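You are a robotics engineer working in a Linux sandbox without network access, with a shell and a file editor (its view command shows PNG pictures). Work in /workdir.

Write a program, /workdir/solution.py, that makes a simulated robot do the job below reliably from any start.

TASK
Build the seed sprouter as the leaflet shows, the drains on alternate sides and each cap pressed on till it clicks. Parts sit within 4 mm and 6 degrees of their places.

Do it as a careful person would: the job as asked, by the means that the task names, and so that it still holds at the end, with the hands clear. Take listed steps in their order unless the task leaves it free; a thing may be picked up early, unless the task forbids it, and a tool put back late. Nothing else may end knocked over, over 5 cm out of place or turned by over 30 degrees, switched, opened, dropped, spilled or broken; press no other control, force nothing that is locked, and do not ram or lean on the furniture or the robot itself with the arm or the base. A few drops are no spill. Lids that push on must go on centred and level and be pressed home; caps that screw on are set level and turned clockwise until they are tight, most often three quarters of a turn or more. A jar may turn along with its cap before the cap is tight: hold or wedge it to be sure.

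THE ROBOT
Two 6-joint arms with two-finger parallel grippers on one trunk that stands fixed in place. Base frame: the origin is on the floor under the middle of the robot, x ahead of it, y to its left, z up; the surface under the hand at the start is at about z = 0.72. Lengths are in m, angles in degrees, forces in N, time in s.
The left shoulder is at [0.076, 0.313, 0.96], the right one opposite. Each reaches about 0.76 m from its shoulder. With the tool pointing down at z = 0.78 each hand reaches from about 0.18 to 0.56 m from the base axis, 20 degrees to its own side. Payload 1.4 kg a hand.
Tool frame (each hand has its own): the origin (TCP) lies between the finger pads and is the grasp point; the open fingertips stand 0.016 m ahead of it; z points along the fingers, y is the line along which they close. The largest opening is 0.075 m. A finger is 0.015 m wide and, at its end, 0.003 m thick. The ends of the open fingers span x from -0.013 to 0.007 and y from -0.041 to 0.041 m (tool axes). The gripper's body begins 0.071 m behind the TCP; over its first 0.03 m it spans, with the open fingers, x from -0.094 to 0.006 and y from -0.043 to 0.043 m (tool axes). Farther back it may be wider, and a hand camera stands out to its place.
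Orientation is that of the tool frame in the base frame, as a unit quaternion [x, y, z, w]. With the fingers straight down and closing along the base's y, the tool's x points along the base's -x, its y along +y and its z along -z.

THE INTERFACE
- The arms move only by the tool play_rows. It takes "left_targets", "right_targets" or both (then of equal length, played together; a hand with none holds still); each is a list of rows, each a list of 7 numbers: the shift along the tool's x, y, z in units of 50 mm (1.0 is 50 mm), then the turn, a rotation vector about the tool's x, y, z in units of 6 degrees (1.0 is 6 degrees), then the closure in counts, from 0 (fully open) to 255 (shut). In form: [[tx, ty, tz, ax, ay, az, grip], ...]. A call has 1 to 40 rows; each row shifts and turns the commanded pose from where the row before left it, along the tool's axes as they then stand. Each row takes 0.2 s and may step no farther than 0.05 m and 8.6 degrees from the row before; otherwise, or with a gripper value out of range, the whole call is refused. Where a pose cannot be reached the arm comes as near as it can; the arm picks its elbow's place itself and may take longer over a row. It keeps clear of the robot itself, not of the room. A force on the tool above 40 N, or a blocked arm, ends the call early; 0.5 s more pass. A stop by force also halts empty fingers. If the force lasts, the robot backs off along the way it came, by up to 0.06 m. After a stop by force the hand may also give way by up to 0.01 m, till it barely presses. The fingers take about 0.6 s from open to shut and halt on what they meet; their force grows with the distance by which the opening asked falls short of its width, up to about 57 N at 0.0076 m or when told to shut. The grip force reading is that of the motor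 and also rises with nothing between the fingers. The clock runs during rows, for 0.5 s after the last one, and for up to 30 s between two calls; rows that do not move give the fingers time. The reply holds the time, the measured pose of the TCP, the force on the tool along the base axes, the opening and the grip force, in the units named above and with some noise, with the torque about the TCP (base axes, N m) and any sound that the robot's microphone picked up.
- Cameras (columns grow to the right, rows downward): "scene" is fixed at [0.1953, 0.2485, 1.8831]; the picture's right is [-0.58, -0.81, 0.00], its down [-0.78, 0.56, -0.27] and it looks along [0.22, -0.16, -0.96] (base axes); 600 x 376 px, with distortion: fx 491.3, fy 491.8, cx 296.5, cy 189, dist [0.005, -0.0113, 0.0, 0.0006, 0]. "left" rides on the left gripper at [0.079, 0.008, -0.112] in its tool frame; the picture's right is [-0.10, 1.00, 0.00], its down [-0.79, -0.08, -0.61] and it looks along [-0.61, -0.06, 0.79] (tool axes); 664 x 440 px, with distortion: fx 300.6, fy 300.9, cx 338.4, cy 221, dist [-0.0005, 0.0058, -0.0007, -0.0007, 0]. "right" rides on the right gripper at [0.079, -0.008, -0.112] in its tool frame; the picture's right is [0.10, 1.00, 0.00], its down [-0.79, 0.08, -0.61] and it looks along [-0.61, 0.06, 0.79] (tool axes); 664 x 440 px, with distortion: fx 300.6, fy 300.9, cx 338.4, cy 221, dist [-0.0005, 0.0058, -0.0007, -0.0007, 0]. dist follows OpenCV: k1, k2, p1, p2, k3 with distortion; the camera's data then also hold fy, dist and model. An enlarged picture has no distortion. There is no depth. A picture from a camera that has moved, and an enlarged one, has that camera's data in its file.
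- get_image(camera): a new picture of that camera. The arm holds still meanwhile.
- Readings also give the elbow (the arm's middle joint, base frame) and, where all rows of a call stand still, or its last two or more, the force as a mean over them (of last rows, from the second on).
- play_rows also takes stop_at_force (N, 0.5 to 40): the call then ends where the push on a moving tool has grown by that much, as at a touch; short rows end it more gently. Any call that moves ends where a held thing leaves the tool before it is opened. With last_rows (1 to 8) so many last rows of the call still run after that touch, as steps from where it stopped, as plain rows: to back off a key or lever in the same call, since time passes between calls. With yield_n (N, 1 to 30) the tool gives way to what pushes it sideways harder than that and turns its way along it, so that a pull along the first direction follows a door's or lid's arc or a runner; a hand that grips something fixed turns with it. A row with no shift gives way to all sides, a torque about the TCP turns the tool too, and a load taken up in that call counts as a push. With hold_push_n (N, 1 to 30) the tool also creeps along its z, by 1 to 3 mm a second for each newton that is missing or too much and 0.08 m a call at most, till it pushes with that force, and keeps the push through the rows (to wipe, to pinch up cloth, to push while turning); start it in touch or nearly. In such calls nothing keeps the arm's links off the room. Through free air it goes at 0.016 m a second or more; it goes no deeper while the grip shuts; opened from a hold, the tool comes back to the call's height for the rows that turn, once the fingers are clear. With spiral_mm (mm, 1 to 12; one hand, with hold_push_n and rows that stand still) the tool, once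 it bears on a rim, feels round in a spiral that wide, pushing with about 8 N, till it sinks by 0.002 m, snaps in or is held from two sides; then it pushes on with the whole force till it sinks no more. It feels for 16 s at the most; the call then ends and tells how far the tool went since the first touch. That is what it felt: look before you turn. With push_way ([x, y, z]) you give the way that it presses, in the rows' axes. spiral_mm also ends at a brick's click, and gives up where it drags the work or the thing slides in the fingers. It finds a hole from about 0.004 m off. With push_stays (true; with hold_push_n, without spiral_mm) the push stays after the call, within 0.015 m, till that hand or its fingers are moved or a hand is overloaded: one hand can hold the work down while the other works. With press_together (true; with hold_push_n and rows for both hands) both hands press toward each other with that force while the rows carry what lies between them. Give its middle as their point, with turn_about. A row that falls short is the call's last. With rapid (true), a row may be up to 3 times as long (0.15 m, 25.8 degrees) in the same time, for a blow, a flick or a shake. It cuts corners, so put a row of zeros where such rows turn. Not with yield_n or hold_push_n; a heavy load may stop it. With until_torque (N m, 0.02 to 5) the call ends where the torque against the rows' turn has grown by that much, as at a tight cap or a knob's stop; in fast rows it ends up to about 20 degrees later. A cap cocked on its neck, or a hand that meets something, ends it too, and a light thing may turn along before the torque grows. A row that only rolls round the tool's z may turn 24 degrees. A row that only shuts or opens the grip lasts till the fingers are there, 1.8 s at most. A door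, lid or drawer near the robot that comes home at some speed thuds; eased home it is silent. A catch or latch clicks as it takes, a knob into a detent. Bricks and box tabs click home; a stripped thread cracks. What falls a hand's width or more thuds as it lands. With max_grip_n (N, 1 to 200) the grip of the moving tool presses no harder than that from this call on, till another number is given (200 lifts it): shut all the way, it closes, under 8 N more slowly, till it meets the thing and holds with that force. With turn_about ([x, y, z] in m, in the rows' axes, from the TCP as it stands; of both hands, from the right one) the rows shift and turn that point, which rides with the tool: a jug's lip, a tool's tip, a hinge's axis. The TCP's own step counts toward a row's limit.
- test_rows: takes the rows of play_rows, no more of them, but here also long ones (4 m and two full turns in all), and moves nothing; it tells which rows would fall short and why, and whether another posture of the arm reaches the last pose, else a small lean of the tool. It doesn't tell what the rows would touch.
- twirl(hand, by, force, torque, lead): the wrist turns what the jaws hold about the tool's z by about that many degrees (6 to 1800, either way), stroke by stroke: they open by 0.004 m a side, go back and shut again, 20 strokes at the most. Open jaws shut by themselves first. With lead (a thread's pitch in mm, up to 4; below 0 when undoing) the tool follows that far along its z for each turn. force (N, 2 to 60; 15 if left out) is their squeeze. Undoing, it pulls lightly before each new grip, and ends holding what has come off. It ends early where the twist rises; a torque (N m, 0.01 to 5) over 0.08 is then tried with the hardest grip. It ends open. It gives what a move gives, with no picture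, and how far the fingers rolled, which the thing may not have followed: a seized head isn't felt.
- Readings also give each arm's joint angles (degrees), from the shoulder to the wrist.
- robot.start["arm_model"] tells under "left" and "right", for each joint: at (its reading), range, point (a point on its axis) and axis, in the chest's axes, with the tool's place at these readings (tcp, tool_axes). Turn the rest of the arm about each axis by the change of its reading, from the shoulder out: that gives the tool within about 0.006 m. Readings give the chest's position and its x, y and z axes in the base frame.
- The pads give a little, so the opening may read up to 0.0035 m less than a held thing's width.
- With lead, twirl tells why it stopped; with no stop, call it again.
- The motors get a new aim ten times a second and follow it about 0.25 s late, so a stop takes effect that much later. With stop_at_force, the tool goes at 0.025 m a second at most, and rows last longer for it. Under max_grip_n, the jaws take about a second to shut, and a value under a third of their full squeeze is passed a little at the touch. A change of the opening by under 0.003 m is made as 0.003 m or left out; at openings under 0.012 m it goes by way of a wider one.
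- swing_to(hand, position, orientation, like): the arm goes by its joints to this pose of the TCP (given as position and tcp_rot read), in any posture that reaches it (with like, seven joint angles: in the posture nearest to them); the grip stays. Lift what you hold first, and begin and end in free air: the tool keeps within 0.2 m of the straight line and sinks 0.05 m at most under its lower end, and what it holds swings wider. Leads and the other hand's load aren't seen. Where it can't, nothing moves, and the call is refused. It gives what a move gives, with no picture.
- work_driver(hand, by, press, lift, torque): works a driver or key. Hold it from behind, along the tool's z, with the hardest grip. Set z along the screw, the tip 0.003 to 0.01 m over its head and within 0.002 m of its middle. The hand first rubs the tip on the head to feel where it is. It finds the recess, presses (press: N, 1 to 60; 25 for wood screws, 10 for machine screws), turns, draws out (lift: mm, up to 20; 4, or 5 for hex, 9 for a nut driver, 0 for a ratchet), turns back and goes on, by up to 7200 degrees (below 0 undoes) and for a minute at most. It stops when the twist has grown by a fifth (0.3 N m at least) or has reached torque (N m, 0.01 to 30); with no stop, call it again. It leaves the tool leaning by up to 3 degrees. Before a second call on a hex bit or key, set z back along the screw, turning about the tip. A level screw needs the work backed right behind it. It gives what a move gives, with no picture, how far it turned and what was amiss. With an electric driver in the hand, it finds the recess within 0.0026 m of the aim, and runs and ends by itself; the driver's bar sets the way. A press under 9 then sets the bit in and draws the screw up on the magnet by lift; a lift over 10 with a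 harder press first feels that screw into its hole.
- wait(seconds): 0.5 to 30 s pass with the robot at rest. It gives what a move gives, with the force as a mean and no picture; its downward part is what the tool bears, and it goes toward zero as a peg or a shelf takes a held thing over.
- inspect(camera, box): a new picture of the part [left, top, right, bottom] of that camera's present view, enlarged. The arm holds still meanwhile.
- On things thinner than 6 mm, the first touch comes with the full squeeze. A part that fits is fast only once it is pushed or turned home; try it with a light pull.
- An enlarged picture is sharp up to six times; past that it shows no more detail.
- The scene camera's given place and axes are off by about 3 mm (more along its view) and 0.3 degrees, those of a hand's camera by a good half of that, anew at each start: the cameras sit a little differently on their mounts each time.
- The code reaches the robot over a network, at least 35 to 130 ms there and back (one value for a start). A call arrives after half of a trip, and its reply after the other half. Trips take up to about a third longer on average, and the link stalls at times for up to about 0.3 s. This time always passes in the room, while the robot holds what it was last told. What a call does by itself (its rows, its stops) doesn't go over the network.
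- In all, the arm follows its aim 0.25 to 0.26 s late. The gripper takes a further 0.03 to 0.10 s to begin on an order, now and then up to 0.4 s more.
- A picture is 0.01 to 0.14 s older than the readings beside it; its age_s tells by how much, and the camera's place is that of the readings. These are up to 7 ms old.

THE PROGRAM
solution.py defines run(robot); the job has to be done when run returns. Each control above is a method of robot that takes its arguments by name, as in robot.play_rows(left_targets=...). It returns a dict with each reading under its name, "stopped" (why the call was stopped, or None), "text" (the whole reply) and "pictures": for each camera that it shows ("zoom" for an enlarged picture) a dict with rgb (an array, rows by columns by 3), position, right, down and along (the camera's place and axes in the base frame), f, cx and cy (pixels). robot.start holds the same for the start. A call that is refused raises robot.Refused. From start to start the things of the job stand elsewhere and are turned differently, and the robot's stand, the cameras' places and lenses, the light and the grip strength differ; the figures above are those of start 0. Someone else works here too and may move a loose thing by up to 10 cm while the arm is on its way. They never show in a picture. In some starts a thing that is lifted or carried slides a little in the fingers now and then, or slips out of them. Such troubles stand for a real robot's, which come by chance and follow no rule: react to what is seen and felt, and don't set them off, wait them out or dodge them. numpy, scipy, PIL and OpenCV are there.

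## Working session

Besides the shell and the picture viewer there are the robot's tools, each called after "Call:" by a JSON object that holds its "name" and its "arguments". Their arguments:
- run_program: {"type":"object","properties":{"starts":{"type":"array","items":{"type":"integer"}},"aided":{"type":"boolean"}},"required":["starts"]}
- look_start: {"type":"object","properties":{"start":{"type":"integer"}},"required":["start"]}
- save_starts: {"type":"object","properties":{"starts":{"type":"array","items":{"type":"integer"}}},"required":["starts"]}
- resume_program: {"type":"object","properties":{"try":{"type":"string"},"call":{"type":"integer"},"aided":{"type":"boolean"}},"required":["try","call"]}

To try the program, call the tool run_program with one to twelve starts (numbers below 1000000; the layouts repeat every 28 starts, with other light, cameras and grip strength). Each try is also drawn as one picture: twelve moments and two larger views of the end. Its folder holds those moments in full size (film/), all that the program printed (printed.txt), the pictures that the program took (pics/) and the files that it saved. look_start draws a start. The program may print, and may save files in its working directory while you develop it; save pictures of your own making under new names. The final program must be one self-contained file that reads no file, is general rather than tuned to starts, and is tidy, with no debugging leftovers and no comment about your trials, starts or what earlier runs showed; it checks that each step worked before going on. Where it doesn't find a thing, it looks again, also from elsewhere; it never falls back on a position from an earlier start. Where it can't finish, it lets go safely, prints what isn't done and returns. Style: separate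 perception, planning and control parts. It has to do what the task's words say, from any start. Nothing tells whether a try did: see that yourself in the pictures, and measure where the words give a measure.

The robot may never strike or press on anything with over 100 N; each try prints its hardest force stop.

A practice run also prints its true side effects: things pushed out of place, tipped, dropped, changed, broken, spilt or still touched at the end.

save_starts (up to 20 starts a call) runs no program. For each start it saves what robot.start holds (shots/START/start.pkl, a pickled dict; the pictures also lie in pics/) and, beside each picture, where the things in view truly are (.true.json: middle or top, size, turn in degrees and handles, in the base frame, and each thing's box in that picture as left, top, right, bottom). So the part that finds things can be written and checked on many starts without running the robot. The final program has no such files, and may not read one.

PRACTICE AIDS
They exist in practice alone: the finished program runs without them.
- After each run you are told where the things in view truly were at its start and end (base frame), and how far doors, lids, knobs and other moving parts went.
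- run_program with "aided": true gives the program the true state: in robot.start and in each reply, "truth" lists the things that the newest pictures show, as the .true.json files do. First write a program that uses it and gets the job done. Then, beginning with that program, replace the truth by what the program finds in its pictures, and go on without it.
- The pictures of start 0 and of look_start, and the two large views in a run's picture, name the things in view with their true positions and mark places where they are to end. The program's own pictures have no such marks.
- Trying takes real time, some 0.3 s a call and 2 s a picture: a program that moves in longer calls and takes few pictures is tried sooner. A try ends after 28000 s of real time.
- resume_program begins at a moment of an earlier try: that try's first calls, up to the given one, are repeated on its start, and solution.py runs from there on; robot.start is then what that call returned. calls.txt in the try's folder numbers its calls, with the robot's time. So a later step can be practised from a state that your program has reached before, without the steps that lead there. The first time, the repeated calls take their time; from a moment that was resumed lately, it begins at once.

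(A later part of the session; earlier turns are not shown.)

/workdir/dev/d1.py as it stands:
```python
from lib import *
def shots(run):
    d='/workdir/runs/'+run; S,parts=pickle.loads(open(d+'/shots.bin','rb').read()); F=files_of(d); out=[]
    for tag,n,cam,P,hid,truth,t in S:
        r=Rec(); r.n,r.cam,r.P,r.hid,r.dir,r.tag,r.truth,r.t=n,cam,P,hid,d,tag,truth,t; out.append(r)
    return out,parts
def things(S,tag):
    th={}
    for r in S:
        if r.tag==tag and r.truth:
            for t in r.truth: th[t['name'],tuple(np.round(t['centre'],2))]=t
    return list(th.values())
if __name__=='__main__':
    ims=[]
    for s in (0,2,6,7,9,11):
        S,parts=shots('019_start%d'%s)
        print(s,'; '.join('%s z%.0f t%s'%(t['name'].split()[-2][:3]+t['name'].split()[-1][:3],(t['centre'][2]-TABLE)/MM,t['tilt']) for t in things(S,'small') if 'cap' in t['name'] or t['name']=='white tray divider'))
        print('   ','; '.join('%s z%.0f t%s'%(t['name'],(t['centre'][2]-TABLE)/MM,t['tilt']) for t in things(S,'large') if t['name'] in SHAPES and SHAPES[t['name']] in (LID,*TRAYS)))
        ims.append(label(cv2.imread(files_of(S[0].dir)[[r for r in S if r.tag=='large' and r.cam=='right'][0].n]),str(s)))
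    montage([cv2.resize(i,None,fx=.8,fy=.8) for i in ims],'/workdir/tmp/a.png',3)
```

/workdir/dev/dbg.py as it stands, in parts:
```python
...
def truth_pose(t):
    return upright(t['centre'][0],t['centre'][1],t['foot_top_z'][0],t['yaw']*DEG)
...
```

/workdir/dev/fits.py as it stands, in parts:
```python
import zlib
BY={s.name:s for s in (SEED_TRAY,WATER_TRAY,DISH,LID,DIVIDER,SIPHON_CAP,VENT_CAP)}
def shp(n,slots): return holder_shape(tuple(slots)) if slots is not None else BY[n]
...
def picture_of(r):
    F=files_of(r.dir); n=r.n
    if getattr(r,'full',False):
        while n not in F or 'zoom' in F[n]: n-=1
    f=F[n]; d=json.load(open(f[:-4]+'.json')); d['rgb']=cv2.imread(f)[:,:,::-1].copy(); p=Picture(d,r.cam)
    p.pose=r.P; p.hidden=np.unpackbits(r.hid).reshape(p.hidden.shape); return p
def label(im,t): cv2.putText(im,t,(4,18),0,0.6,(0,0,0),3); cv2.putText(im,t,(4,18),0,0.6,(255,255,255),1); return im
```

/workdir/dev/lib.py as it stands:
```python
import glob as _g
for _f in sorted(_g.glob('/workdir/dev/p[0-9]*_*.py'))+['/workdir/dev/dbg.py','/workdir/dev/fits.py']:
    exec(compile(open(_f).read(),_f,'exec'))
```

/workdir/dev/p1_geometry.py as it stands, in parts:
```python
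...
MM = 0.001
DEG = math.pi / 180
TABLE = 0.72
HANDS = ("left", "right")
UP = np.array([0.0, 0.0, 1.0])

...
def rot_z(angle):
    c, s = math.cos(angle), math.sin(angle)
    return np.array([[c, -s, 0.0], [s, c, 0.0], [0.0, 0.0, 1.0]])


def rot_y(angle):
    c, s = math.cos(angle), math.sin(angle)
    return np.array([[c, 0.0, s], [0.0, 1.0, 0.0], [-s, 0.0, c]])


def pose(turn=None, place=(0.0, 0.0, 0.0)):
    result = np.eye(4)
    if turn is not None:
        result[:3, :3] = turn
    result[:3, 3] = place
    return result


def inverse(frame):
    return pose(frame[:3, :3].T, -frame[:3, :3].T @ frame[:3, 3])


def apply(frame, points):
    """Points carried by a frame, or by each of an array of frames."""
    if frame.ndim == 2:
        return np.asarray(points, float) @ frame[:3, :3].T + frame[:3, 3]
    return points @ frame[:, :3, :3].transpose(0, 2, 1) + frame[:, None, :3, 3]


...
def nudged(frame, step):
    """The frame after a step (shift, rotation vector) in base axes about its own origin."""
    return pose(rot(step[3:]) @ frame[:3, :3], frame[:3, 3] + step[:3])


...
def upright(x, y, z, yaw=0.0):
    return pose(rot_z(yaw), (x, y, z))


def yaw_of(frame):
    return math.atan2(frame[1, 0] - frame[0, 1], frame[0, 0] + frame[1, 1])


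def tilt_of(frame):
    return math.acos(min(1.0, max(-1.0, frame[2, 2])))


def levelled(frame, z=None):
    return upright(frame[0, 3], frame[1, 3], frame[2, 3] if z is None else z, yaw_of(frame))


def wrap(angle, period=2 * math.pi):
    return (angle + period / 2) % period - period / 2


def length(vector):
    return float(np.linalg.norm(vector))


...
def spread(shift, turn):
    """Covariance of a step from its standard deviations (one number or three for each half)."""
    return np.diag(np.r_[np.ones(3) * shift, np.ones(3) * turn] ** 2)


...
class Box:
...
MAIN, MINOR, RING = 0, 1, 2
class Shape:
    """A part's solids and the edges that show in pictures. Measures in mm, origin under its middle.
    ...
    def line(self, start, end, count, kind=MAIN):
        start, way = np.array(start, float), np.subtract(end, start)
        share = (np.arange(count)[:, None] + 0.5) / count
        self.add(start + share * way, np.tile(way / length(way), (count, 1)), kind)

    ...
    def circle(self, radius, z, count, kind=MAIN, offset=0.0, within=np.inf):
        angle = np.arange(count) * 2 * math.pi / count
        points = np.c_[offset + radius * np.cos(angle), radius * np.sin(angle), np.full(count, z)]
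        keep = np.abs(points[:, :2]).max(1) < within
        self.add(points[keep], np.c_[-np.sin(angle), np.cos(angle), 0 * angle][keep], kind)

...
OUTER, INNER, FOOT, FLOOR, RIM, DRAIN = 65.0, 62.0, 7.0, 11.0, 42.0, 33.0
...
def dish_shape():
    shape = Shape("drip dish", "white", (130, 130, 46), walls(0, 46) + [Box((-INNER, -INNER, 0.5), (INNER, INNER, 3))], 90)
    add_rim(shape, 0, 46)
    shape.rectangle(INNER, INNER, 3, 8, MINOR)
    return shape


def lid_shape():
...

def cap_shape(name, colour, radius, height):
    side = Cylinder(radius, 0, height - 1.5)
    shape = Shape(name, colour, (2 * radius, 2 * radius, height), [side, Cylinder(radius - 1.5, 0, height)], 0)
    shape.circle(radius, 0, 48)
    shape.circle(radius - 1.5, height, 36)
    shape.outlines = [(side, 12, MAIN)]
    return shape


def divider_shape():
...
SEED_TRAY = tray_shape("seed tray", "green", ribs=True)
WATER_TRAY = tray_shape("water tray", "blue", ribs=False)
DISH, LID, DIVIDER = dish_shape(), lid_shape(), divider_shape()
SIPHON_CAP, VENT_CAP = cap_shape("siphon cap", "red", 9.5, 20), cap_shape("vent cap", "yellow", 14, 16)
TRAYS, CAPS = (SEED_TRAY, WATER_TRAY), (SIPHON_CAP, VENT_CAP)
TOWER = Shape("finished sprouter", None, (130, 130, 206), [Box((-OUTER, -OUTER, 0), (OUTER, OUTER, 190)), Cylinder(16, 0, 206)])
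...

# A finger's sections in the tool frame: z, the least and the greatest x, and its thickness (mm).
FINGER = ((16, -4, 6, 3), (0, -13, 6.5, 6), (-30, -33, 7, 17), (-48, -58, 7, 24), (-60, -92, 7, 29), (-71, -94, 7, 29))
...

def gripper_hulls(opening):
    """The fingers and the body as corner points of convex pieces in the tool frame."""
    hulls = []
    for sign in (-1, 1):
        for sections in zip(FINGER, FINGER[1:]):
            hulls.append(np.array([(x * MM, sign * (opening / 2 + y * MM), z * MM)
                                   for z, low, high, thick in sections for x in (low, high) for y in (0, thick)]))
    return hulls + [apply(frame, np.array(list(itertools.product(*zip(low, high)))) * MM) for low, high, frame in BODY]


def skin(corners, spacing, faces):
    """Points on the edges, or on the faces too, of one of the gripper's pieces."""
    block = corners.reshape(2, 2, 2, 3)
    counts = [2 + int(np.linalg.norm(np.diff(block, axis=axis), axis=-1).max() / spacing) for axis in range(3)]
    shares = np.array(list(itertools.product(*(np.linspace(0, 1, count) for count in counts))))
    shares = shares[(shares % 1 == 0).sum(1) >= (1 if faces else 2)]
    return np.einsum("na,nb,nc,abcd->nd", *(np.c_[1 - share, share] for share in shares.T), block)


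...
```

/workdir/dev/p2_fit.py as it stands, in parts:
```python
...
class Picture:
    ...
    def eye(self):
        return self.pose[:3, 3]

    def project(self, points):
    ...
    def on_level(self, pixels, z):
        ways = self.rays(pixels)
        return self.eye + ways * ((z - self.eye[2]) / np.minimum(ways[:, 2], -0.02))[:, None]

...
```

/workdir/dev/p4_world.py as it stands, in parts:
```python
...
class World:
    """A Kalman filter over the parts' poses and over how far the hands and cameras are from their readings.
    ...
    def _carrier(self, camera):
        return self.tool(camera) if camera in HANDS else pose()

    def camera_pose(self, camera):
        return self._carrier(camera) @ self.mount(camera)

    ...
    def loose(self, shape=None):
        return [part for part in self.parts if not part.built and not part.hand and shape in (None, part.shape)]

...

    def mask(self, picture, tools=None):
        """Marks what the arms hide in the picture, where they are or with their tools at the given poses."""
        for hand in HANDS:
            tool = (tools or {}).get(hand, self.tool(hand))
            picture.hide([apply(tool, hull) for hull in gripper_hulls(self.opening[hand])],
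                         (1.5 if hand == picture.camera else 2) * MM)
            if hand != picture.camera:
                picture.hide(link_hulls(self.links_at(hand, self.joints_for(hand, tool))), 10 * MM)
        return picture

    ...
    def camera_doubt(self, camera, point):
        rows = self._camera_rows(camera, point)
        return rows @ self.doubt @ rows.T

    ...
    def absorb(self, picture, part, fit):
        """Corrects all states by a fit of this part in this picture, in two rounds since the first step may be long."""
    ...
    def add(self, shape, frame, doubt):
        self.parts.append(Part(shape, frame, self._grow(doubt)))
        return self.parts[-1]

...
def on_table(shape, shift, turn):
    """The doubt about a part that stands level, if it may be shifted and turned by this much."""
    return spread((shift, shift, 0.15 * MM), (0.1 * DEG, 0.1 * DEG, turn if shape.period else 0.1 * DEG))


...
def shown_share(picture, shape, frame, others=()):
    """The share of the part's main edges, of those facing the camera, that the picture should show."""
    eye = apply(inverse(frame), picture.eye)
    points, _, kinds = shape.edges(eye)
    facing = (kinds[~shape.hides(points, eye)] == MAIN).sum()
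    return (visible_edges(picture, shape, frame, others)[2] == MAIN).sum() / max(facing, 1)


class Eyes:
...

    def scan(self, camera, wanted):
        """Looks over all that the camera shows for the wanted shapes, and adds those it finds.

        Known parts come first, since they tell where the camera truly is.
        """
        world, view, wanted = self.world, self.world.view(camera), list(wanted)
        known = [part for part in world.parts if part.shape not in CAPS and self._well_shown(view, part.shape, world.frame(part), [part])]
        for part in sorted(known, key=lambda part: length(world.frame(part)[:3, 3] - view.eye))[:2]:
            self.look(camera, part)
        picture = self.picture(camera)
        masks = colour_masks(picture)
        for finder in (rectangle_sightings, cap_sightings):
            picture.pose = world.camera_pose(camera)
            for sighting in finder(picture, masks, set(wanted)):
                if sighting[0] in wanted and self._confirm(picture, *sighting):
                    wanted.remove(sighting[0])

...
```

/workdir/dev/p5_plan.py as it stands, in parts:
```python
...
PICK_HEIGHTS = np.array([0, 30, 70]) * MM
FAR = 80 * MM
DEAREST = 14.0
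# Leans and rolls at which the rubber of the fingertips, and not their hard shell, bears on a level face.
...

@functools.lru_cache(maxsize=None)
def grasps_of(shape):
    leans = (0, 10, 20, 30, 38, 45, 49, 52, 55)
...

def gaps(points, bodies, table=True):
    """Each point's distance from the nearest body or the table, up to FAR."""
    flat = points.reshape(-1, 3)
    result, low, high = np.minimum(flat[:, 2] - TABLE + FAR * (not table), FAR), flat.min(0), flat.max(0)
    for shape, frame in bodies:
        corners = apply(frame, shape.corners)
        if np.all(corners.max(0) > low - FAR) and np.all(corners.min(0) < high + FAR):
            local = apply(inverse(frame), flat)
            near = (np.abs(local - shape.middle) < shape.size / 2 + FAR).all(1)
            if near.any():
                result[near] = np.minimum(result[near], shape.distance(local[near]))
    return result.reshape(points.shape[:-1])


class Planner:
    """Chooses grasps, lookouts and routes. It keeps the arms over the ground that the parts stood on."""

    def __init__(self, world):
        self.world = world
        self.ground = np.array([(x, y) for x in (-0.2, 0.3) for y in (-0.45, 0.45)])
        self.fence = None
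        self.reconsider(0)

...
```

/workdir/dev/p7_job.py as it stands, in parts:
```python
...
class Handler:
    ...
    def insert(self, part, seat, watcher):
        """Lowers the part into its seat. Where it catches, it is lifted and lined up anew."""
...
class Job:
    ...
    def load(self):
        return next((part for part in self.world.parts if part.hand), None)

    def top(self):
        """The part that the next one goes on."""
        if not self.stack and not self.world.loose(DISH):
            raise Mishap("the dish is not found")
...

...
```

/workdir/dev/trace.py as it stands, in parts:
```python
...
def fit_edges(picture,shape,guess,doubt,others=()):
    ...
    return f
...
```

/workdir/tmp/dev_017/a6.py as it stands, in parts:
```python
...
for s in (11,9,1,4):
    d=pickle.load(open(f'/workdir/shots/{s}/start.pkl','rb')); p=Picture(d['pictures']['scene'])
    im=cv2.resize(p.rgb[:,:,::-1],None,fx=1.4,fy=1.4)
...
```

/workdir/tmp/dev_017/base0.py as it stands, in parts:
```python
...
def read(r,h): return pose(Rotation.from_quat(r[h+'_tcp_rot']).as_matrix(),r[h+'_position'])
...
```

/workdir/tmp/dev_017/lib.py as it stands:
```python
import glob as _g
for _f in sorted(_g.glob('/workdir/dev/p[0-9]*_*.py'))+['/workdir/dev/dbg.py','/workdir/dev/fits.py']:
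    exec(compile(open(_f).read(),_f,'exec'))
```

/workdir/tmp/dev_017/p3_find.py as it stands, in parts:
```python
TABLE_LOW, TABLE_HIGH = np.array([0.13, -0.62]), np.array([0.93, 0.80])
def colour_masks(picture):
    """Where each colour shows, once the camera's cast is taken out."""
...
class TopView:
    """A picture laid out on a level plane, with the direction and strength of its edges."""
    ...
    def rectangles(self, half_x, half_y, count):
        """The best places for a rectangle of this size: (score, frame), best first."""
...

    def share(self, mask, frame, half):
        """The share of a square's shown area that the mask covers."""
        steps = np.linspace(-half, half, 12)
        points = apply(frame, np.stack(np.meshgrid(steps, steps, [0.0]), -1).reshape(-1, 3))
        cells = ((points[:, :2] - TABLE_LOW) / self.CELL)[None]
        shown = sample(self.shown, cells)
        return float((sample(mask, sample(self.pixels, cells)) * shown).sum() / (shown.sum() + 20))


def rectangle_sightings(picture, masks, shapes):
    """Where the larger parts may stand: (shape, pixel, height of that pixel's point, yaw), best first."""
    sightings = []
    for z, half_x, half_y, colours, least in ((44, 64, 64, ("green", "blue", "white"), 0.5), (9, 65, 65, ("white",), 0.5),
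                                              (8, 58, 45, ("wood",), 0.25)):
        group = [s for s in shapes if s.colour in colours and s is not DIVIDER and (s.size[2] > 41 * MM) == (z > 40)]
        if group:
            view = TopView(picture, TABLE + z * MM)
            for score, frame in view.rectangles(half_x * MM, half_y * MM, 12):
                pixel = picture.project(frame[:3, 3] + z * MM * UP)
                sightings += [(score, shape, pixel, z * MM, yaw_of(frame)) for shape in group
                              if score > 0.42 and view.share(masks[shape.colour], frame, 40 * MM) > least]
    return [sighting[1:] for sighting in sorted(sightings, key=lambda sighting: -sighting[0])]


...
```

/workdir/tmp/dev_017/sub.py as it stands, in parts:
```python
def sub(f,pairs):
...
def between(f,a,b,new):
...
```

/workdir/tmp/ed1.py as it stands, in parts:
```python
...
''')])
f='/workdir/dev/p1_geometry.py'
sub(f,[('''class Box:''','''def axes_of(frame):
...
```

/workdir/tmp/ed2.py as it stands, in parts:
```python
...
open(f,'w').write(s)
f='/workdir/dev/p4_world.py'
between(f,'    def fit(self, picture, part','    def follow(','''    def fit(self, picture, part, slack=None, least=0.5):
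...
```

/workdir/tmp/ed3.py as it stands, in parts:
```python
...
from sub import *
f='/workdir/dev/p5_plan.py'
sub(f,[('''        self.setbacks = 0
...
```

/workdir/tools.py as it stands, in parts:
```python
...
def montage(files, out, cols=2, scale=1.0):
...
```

View /workdir/tmp/a.png

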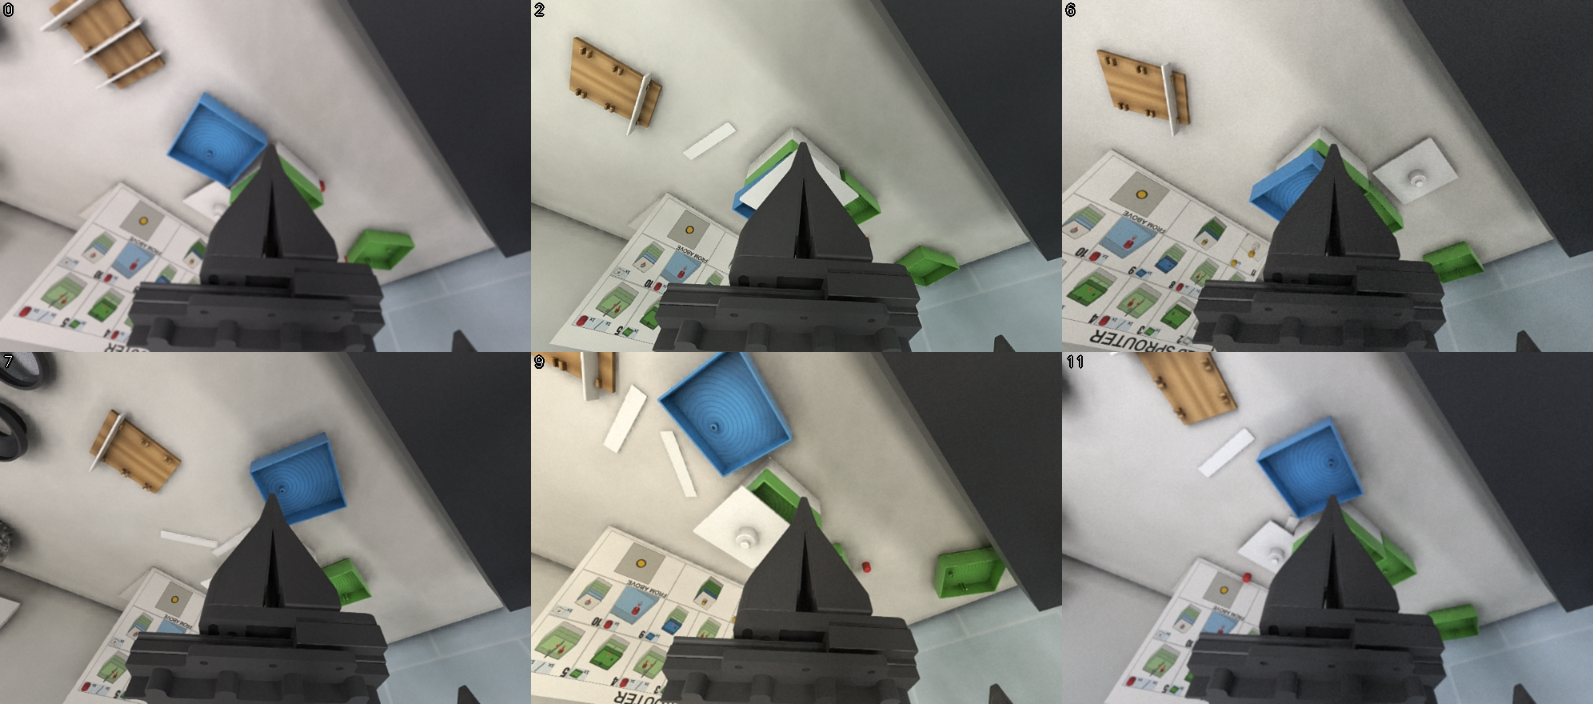

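```bash
cd /workdir/dev && cat > d2.py <<'EOF'
from d1 import *
ims=[]
def pick(s,name,test,k=3):
    S,_=shots('019_start%d'%s); R=[r for r in S if r.t and name in r.t['name'] and test(r.t)]
    R=sorted(R,key=lambda r:length(np.array(r.t['centre'])-r.P[:3,3]))[:k]
    for r in R: ims.append(label(cv2.resize(picture_of(r).rgb[:,:,::-1],(332,220),interpolation=cv2.INTER_AREA),'%d %d %s t%s'%(s,r.n,r.cam,r.t['tilt'])))
pick(6,'siphon',lambda t:t['tilt']>170,4); pick(6,'siphon',lambda t:80<t['tilt']<100,4); pick(7,'vent',lambda t:True,4); pick(2,'vent',lambda t:True,3);pick(0,'vent',lambda t:True,1); pick(7,'siphon',lambda t:t['centre'][2]>0.76,1)
pick(9,'tray div',lambda t:t['tilt']>60,3); pick(6,'tray div',lambda t:t['tilt']>60,3); pick(2,'tray div',lambda t:t['centre'][2]>0.76,2)
montage(ims,'/workdir/tmp/a.png',5)
EOF
rm -f ../tmp/a.png; python3 d2.py
```

```text
(no output)
```

View /workdir/tmp/a.png

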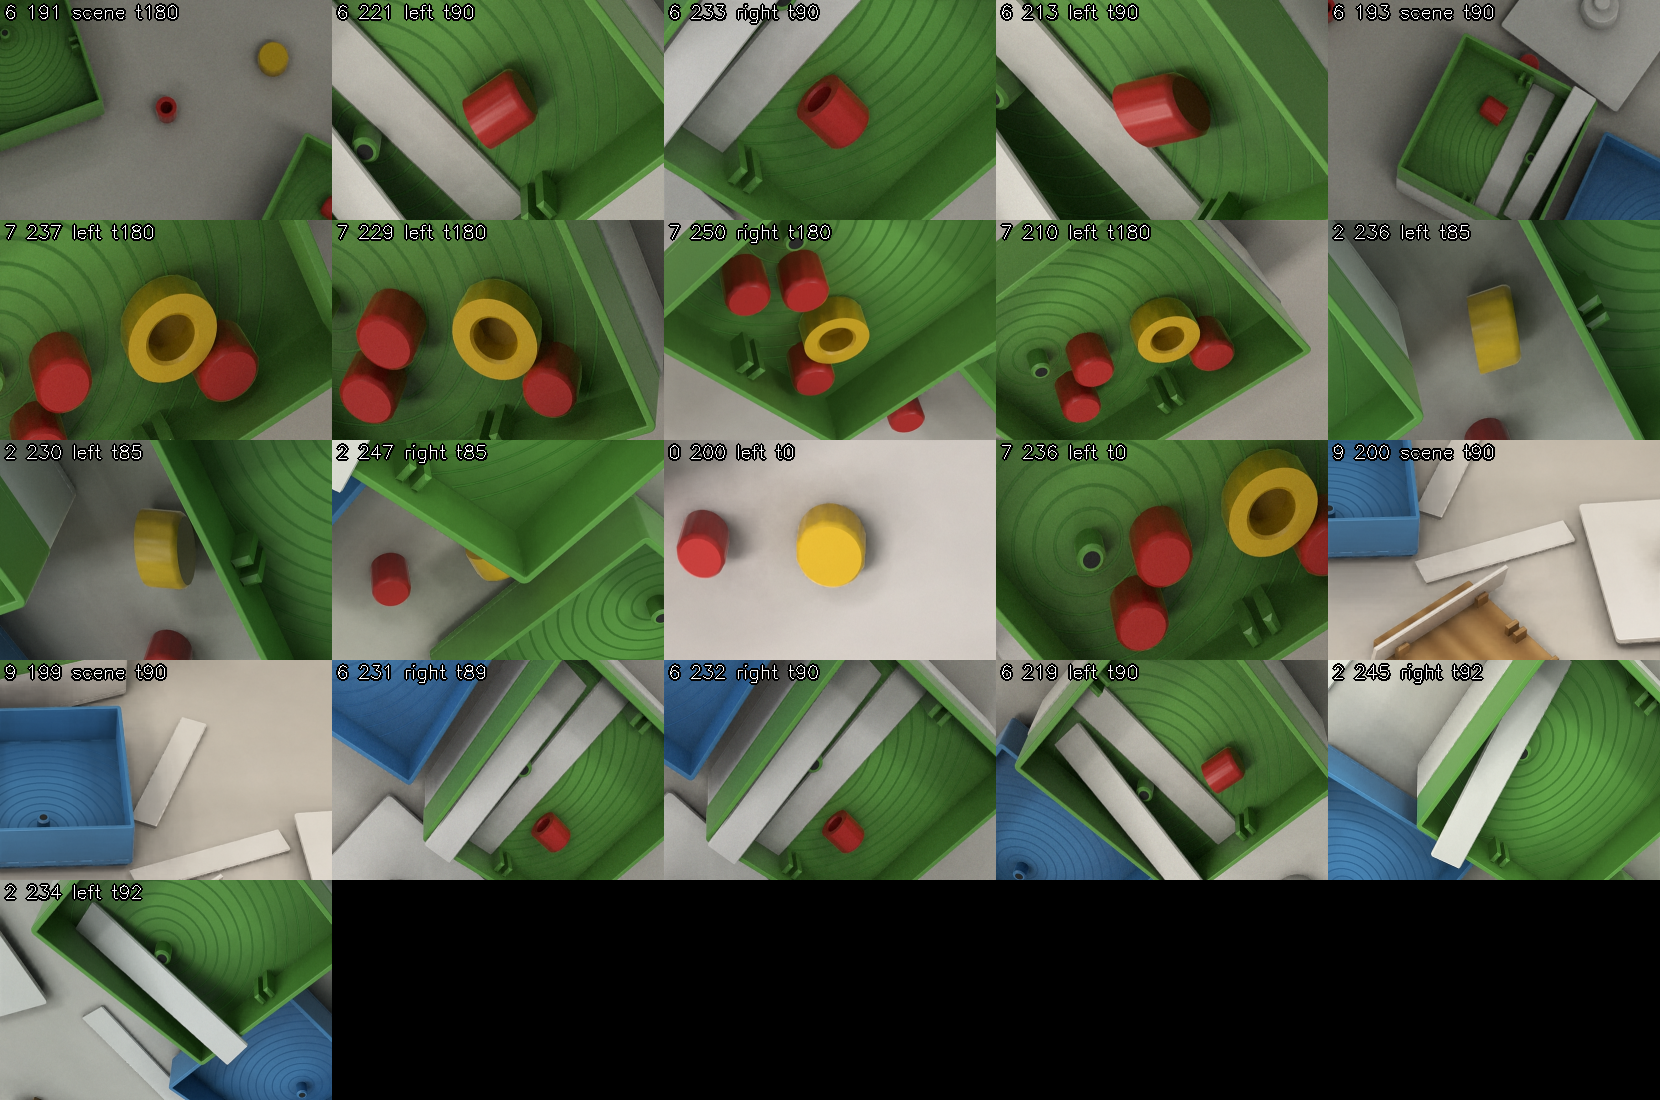

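```bash
cd /workdir
cp -r dev tmp/dev_019; cat > tmp/ed4.py <<'EOF'
import sys; sys.path.insert(0,'/workdir/dev')
from sub import *
f='/workdir/dev/p1_geometry.py'
sub(f,[('''def cap_shape(name, colour, radius, height):''','''def cap_shape(name, colour, radius, height, bore):'''),
('''    shape.circle(radius - 1.5, height, 36)
''','''    shape.circle(radius - 1.5, height, 36)
    shape.circle(bore, 0, 24, MINOR)
'''),
('cap_shape("siphon cap", "red", 9.5, 20), cap_shape("vent cap", "yellow", 14, 16)','cap_shape("siphon cap", "red", 9.5, 20, 5.7), cap_shape("vent cap", "yellow", 14, 16, 7.6)'),
('''@functools.lru_cache(maxsize=None)
def holder_shape''','''def flat_divider_shape():
    """A divider that lies on its face."""
    shape = Shape("fallen divider", "white", (22, 122, 3), [Box((-11, -61, 0), (11, 61, 3))], 180)
    for sign, (z, kind) in itertools.product((-1, 1), ((3, MAIN), (0, MINOR))):
        shape.line((sign * 11, -60, z), (sign * 11, 60, z), 30, kind)
        shape.line((-10, sign * 61, z), (10, sign * 61, z), 12, kind)
    return shape


@functools.lru_cache(maxsize=None)
def holder_shape'''),
('''DISH, LID, DIVIDER = dish_shape(), lid_shape(), divider_shape()
''','''DISH, LID, DIVIDER, FLAT_DIVIDER = dish_shape(), lid_shape(), divider_shape(), flat_divider_shape()
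# A divider's frame in that of the flat one, for either long edge as its top.
ON_EDGE = [pose(rot_y(sign * 90 * DEG), (-sign * 11 * MM, 0, 1.5 * MM)) for sign in (-1, 1)]
'''),
('''def skin(corners''','''def gripper_body(tool, opening):
    """The gripper as a shape with its frame, so that the other hand can be kept clear of it."""
    frame = pose(rot_y(math.pi), (0, 0, FINGER[0][0] * MM))
    hulls = [apply(inverse(frame), hull) / MM for hull in gripper_hulls(opening)]
    return Shape("gripper", None, (200, 100, 220), [Box(hull.min(0), hull.max(0)) for hull in hulls]), tool @ frame


def skin(corners'''),
])
g='/workdir/dev/p5_plan.py'
s=open(g).read(); i=s.index('def gaps('); j=s.index('class Planner'); gaps=s[i:j]; open(g,'w').write(s[:i].replace('FAR = 80 * MM\n','')+s[j:])
sub(f,[('''# A finger's sections''','\n'+gaps+'''# A finger's sections'''),('TABLE = 0.72\n','TABLE = 0.72\nFAR = 80 * MM\n')])
sub(f,[('''def gripper_hulls(''','''def gripper_hulls(''')])
sub(f,[('''def wrap(angle''','''def rested(shape, turn, place):
    """The frame of a shape that is turned so, has its middle over the place and its lowest point at that height."""
    middle = turn @ shape.middle
    return pose(turn, np.array(place) - (middle[0], middle[1], (shape.corners @ turn[2]).min()))


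def wrap(angle''')])

f='/workdir/dev/p3_find.py'
sub(f,[('''    def share(self, mask, frame, half):
        """The share of a square's shown area that the mask covers."""
        steps = np.linspace(-half, half, 12)
        points = apply(frame, np.stack(np.meshgrid(steps, steps, [0.0]), -1).reshape(-1, 3))
''','''    def share(self, mask, frame, half_x, half_y):
        """The share of a rectangle's shown area that the mask covers."""
        steps = np.linspace(-1, 1, 12)
        points = apply(frame, np.stack(np.meshgrid(steps * half_x, steps * half_y, [0.0]), -1).reshape(-1, 3))
''')])
between(f,'def rectangle_sightings(',None,'''class Sighting:
    """A hint that a part rests on a level: the pixel of a point on its axis, that point's height over the level, and its yaw."""

    def __init__(self, shape, pixel, level, height, yaw=0.0, score=0.0):
        self.shape, self.pixel, self.level, self.height, self.yaw, self.score = shape, pixel, level, height, yaw, score

    def frame(self, picture):
        return upright(*picture.on_level(self.pixel, self.level + self.height)[0, :2], self.level, self.yaw)


# The level rectangles that parts are known by: height, half sizes (mm), least share of the part's colour, and the parts.
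OUTLINES = ((44, 64, 64, 0.5, (DISH, *TRAYS)), (9, 65, 65, 0.5, (LID,)), (3, 11, 61, 0.5, (FLAT_DIVIDER,)), (8, 58, 45, 0.25, HOLDERS))


def rectangle_sightings(picture, masks, shapes, levels):
    """Where the larger parts may rest, best first."""
    sightings = []
    for (z, half_x, half_y, least, group), level in itertools.product(OUTLINES, levels):
        if shapes.intersection(group):
            view = TopView(picture, level + z * MM)
            for (score, frame), shape in itertools.product(view.rectangles(half_x * MM, half_y * MM, 12), shapes.intersection(group)):
                if score > 0.42 and view.share(masks[shape.colour], frame, 0.65 * half_x * MM, 0.65 * half_y * MM) > least:
                    sightings.append(Sighting(shape, picture.project((*frame[:2, 3], view.z)), level, z * MM, yaw_of(frame), score))
    return sorted(sightings, key=lambda sighting: -sighting.score)


def cap_sightings(picture, masks, shapes, levels):
    """Spots of a cap's colour and size."""
    sightings = []
    for shape in shapes.intersection(CAPS):
        _, _, stats, centres = cv2.connectedComponentsWithStats(masks[shape.colour] & (1 - picture.hidden))
        for (area, pixel), level in itertools.product(zip(stats[1:, cv2.CC_STAT_AREA], centres[1:]), levels):
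            place = picture.on_level(pixel, level + shape.middle[2])[0]
            way = place - picture.eye
            slant = way @ picture.pose[:3, 2] / length(way)
            expected = shape.size[0] * shape.size[2] * 1.15 * (picture.focal[0] / length(way)) ** 2 / slant ** 3
            if 0.45 < area / expected < 1.7 and np.all((place[:2] > TABLE_LOW) & (place[:2] < TABLE_HIGH)):
                sightings.append(Sighting(shape, pixel, level, shape.middle[2]))
    return sightings


def fit_drain(picture, shape, frame, others):
    """Of a tray's four quarter turns, the fit whose rings round the drain show best; or None if that is unclear."""
    fits = sorted((fit_edges(picture, shape, frame @ pose(rot_z(turn * 90 * DEG)), spread(MM, 0.5 * DEG), others)
                   for turn in range(4)), key=lambda fit: -fit.rings)
    return fits[0] if fits[0].rings > 1.4 * fits[1].rings else None


def fit_posture(picture, shape, frame, doubt, others):
    """The best fit of a cap that stands upright, stands upside down or lies on its side. Its bore tells the ends apart."""
    turns = [np.eye(3), rot_y(math.pi)] + [rot_z(yaw * DEG) @ rot_y(90 * DEG) for yaw in range(0, 360, 30)]
    fits = [fit_edges(picture, shape, rested(shape, turn, frame[:3, 3]), doubt + spread(0.0, (0, 0, 10 * DEG * (index > 1))), others)
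            for index, turn in enumerate(turns)]
    return max(fits, key=lambda fit: fit.main + 0.5 * (fit.minor - 0.5) * (fit.minor > 0) + 0.03 * (fit is fits[0]))


def fit_askew(picture, shape, frame, doubt, others):
    """The best fit of a part that may be propped up on any side."""
    tilts = [np.zeros(3)] + [rot_z(angle * DEG)[:, 0] * 11 * DEG for angle in range(0, 360, 60)]
    middle = pose(None, shape.middle)
    fits = [fit_edges(picture, shape, nudged(frame @ middle, np.r_[0, 0, 0, tilt]) @ inverse(middle), doubt, others) for tilt in tilts]
    return max(fits, key=lambda fit: fit.score)
''')
sub('/workdir/dev/p1_geometry.py',[('''TRAYS, CAPS = ''','''HOLDERS = [holder_shape(slots) for count in range(4) for slots in itertools.combinations(HOLDER_SLOTS, count)]
TRAYS, CAPS = ''')])

f='/workdir/dev/p4_world.py'
between(f,'    def scan(self, camera, wanted)',None,'''    def scan(self, camera, wanted, fallen=False):
        """Looks over all that the camera shows for the wanted shapes. Adds the parts that it finds, and gives their shapes.

        Known parts come first, since they tell where the camera truly is. Fallen parts may lie any
        way round, and on other parts.
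        """
        world, view, found = self.world, self.world.view(camera), []
        known = [part for part in world.parts if part.shape not in CAPS and self._well_shown(view, part.shape, world.frame(part), [part])]
        for part in sorted(known, key=lambda part: length(world.frame(part)[:3, 3] - view.eye))[:2]:
            self.look(camera, part)
        picture, levels = self.picture(camera), world.levels() if fallen else [TABLE]
        masks, shapes = colour_masks(picture), {FLAT_DIVIDER if shape is DIVIDER else shape for shape in wanted}
        sightings = [Sighting(DIVIDER, picture.project(slot[:3, 3]), slot[2, 3], 0.0, yaw_of(slot)) for slot in world.slots()]
        for sighting in sightings + rectangle_sightings(picture, masks, shapes, levels) + cap_sightings(picture, masks, shapes, levels):
            shape = DIVIDER if sighting.shape is FLAT_DIVIDER else sighting.shape
            if found.count(shape) < wanted.count(shape) and self._confirm(picture, sighting, fallen):
                found.append(shape)
        return found

    def _well_shown(self, picture, shape, frame, without=(), share=0.62):
        way = frame[:3, 3] - picture.eye
        return -way[2] > 0.42 * length(way) and shown_share(picture, shape, frame, self.world.bodies(without)) > share

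    def _confirm(self, picture, sighting, fallen):
        """Checks a sighting, first in its own picture and then in an enlarged one, and adds the part."""
        world, shape, others = self.world, sighting.shape, self.world.bodies()
        picture.pose = world.camera_pose(picture.camera)
        guess = sighting.frame(picture)
        unsure = world.camera_doubt(picture.camera, guess[:3, 3])
        askew = fallen and shape not in CAPS
        if not self._possible(shape, guess, math.sqrt(unsure[0, 0] + unsure[1, 1]), 14 * MM * askew) \\
                or not self._well_shown(picture, shape, guess):
            return False
        ray = (guess[:3, 3] - picture.eye) / (guess[:3, 3] - picture.eye)[2]
        doubt = 2 * block_diag(np.outer(ray, ray) * (unsure[2, 2] + fallen * (2 * MM + 5 * MM * askew) ** 2), unsure[3:5, 3:5], 0.0)
        doubt += spread((4 * MM, 4 * MM, 0.5 * MM), (0.2 * DEG + 5 * DEG * askew, 0.2 * DEG + 5 * DEG * askew, 3 * DEG))
        if shape not in CAPS:
            rough = (fit_askew if askew else fit_edges)(picture, shape, guess, doubt, others)
            if rough.main < 0.45 + 0.2 * askew or not self._possible(shape, rough.frame, 0.0, 5 * MM):
                return False
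            guess, doubt = rough.frame, np.linalg.inv(0.03 * rough.information + np.linalg.inv(doubt))
        close = self.close_up(picture.camera, apply(guess, shape.corners), 10 * MM)
        fit = (fit_posture if fallen and shape in CAPS else fit_edges)(close, shape, guess, doubt, others)
        if shape in TRAYS:
            fit = fit_drain(close, shape, fit.frame, others)
        if not fit or fit.seen < 30 or fit.main < 0.66 + 0.08 * fallen or shape not in CAPS and fit.minor < 0.45 \\
                or not self._possible(shape, fit.frame, 0.0, 2 * MM):
            return False
        if fallen and (abs(fit.frame[2, 3] - TABLE) > 4 * MM or tilt_of(fit.frame) > 3 * DEG):
            part = world.add(shape, fit.frame, spread((60 * MM, 60 * MM, 5 * MM), (4 * DEG, 4 * DEG, 20 * DEG)))
        else:
            part = world.add(shape, levelled(fit.frame, TABLE), on_table(shape, 60 * MM, 20 * DEG))
        world.absorb(close, part, fit)
        return True

    def _possible(self, shape, frame, doubt, leeway):
        """Whether a part could rest there, give or take the leeway: it neither floats nor lies in another one."""
        middle, bodies = apply(frame, shape.middle), self.world.bodies()
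        for other, other_frame in bodies:
            apart = apply(other_frame, other.middle) - middle
            alike = other is shape or min(other.size[:2].min(), shape.size[:2].min()) > 100 * MM
            if alike and abs(apart[2]) < 0.3 * (shape.size[2] + other.size[2]) \\
                    and length(apart[:2]) < 0.3 * (shape.size[0] + other.size[0]) + (2 * doubt if other is shape else 0):
                return False
        gap = gaps(apply(frame, shape.points), bodies).min() - shape.points[:, 2].min()
        return -9 * MM - leeway < gap < 4 * MM + leeway
''')
sub(f,[('''    def mask(self, picture''','''    def summit(self):
        """The stack's top layer, or None before it is begun."""
        layers = [part for part in self.parts if part.built and part.shape in (DISH, LID, *TRAYS)]
        return max(layers, key=lambda part: part.frame[2, 3], default=None)

    def levels(self):
        """The heights at which a fallen part may rest: the table, and the floors and rims of loose parts and of the stack."""
        feet = [TABLE] + [part.frame[2, 3] for part in [self.summit()] if part]
        return [TABLE] + [foot + height * MM for foot in feet for height in (FLOOR, RIM)]

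    def slots(self):
        """The frames at which a divider may stand: in the holder's empty slots, and in the top seed tray."""
        frames = [part.frame @ upright(slot * MM, 0, 8 * MM) for part in self.loose() if part.shape in HOLDERS
                  for slot in HOLDER_SLOTS if slot not in part.shape.slots]
        return frames + [part.frame @ upright(0, 0, FLOOR * MM) for part in [self.summit()] if part and part.shape is SEED_TRAY]

    def mask(self, picture''')])
EOF
python3 tmp/ed4.py && sed -i 's/BY={s.name:s for s in (SEED_TRAY,/BY={s.name:s for s in (FLAT_DIVIDER,SEED_TRAY,/' dev/fits.py && cat > dev/d3.py <<'EOF'
# offline stray scans on run 019
from d1 import *
import multiprocessing as mp
class Fake(Eyes):
    def picture(self,camera): return self.pic
    def look(self,*a,**k): return None
    def close_up(self,camera,points,margin):
        c=points.mean(0); best=None
        for z in self.zooms:
            if length(np.array(z.t['centre'])-c)<0.02:
                p=picture_of(z); u=p.project(points)
                if u.min()>0 and u[:,0].max()<p.width and u[:,1].max()<p.height:
                    p.pose=self.world.camera_pose(camera)@inverse(self.pic.read_pose)@p.read_pose; return p
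        p=self.pic; u=p.project(points); pad=margin*p.focal[0]/length(c-p.eye); lo=np.maximum(u.min(0)-pad,0).astype(int); hi=np.minimum(u.max(0)+pad,(p.width,p.height)).astype(int)
        if (hi-lo).min()<8: return p
        q=copy.copy(p); k=2; q.rgb=cv2.resize(p.rgb,None,fx=k,fy=k,interpolation=cv2.INTER_CUBIC); q.height,q.width=q.rgb.shape[:2]; q.focal=p.focal*k; q.centre=(p.centre+.5)*k-.5
        q.tones=cv2.GaussianBlur(np.sqrt(q.rgb.astype(np.float32)/255),(0,0),0.6); q.hidden=cv2.resize(p.hidden,None,fx=k,fy=k,interpolation=cv2.INTER_NEAREST); q.pose=self.world.camera_pose(camera); return q
def one(job):
    s,tag,shape_name=job; shape=BY[shape_name]
    S,parts=shots('019_start%d'%s); T=things(S,tag); st=pickle.load(open(f'/workdir/shots/{s}/start.pkl','rb')); out=[]; ims=[]
    for k,r in enumerate(S):
        if r.tag!=tag or r.t: continue
        w=World(st); t0=time.time()
        for t in T:
            sh=SHAPES.get(t['name'])
            if not sh or sh is DIVIDER or sh in CAPS: continue
            stacked=abs(t['centre'][2]-0.78)<0.002 or sh is DISH
            if sh is shape and not stacked or t['tilt']>2 or (t['centre'][2]>0.75 and not stacked): continue
            if sh in HOLDERS: sh=holder_shape(())
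            w.add(sh,truth_pose(t),spread(MM,DEG)).built=stacked
        if not w.loose(DISH) and not any(p.shape is DISH for p in w.parts): pass
        pic=picture_of(r); n=len(w.error); w.doubt[:n,:n]*=0.002
        if r.cam in HANDS: w.read[r.cam]=pic.read_pose@inverse(w.given_mount[r.cam])
        w.given_mount[r.cam]=inverse(w._carrier(r.cam))@pic.pose
        E=Fake(None,w); E.pic=pic; E.zooms=[]
        for z in S[k+1:]:
            if not z.t: break
            E.zooms.append(z)
        n0=len(w.parts); E.scan(r.cam,[shape]*4,True); txt=[]
        for p in w.parts[n0:]:
            m=apply(p.frame,p.shape.middle); c=min((t for t in T if SHAPES.get(t['name']) is shape),key=lambda t:length(np.array(t['centre'])-m)); e=(m-c['centre'])/MM
            tl=tilt_of(p.frame@(ON_EDGE[0] if p.shape is FLAT_DIVIDER else pose()))/DEG
            txt.append('%s#%d(z%.0f t%d):%s%s t%.0f'%(p.shape.name[:2],T.index(c),(c['centre'][2]-TABLE)/MM,c['tilt'],'FALSE' if length(e)>12 else '',np.round(e).astype(int),tl))
        if txt: out.append('   %d %s %s %.0fs'%(r.n,r.cam[0],' '.join(txt),time.time()-t0))
    return '%d %s %s truth %s\n'%(s,tag,shape_name,['#%d z%.0f t%d'%(T.index(t),(t['centre'][2]-TABLE)/MM,t['tilt']) for t in T if SHAPES.get(t['name']) is shape])+'\n'.join(out)
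if __name__=='__main__':
    cv2.setNumThreads(1)
    jobs=[(int(s),sys.argv[1],sys.argv[2]) for s in sys.argv[3:]]
    with mp.Pool(2) as p:
        for r in p.imap(one,jobs): print(r,flush=True)
EOF
cd dev && time OMP_NUM_THREADS=1 timeout 560 python3 d3.py small divider 2 6 9 7
```

```text
2 small divider truth ['#1 z19 t0', '#3 z69 t92', '#5 z1 t90']
   201 s di#1(z19 t0):[ 3 -3 -7] t6 fa#3(z69 t92):[0 0 0] t78 5s
   216 l di#1(z19 t0):[ 6 -8 -4] t16 5s
   233 l di#1(z19 t0):[ 3 -4 -4] t4 fa#3(z69 t92):[ 0  0 -1] t94 6s
   240 r di#1(z19 t0):[ 5 -2 -8] t0 8s
   244 r fa#3(z69 t92):[ 3  2 -5] t96 6s
   249 r di#1(z19 t0):[-3  1  9] t9 fa#5(z1 t90):[1 0 2] t101 5s
6 small divider truth ['#1 z19 t0', '#3 z68 t89', '#5 z51 t90']
   187 s di#1(z19 t0):[-1  4  9] t8 fa#3(z68 t89):[-2  1  9] t92 fa#5(z51 t90):FALSE[  2   1 -12] t96 fa#5(z51 t90):FALSE[-11  -1  33] t95 4s
   201 l di#1(z19 t0):[1 1 0] t19 6s
   209 l fa#5(z51 t90):FALSE[ 2 24 30] t97 4s
   217 l di#1(z19 t0):[1 1 0] t5 fa#5(z51 t90):[3 4 6] t93 fa#3(z68 t89):[0 2 1] t89 fa#5(z51 t90):FALSE[-12  10  22] t99 6s
   226 r di#1(z19 t0):FALSE[ 9 -1 -9] t10 5s
   230 r fa#3(z68 t89):[0 0 4] t93 7s
   235 r di#1(z19 t0):FALSE[-5  0 13] t6 5s
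9 small divider truth ['#1 z19 t12', '#3 z1 t90', '#5 z1 t90']
   197 s di#1(z19 t12):[ 3  6 -8] t12 fa#3(z1 t90):[ 1 -1  0] t90 4s
   210 l fa#5(z1 t90):[ 6 -7 -4] t91 fa#5(z1 t90):FALSE[ 8 21 14] t93 5s
   224 l di#1(z19 t12):[ 1 -3 -5] t23 fa#5(z1 t90):[0 0 0] t90 fa#5(z1 t90):[0 4 4] t93 8s
   231 r fa#5(z1 t90):FALSE[-10   5  16] t87 fa#5(z1 t90):FALSE[-14   6  20] t88 fa#5(z1 t90):FALSE[-14   9  29] t94 fa#3(z1 t90):FALSE[440  13  -5] t62 6s
   244 r di#1(z19 t12):[ 4 -8 -7] t19 fa#5(z1 t90):[3 0 9] t109 6s
7 small divider truth ['#1 z1 t90', '#3 z1 t90', '#5 z19 t0']
   200 s di#5(z19 t0):[-1  1 -1] t3 fa#1(z1 t90):[-6 -7  5] t91 fa#1(z1 t90):FALSE[-8 -9  7] t91 6s
   213 l di#5(z19 t0):[ 1 -4 -8] t26 4s
   241 r fa#1(z1 t90):[-4 -2  0] t90 fa#1(z1 t90):FALSE[149  46   0] t81 6s
   244 r fa#1(z1 t90):[-2 -1  0] t90 fa#1(z1 t90):FALSE[138  45  12] t72 fa#3(z1 t90):[-1 -1  0] t90 5s
   252 r fa#1(z1 t90):[-1  0  0] t90 4s
real	1m53.635s
user	3m36.599s
sys	0m1.187s
```

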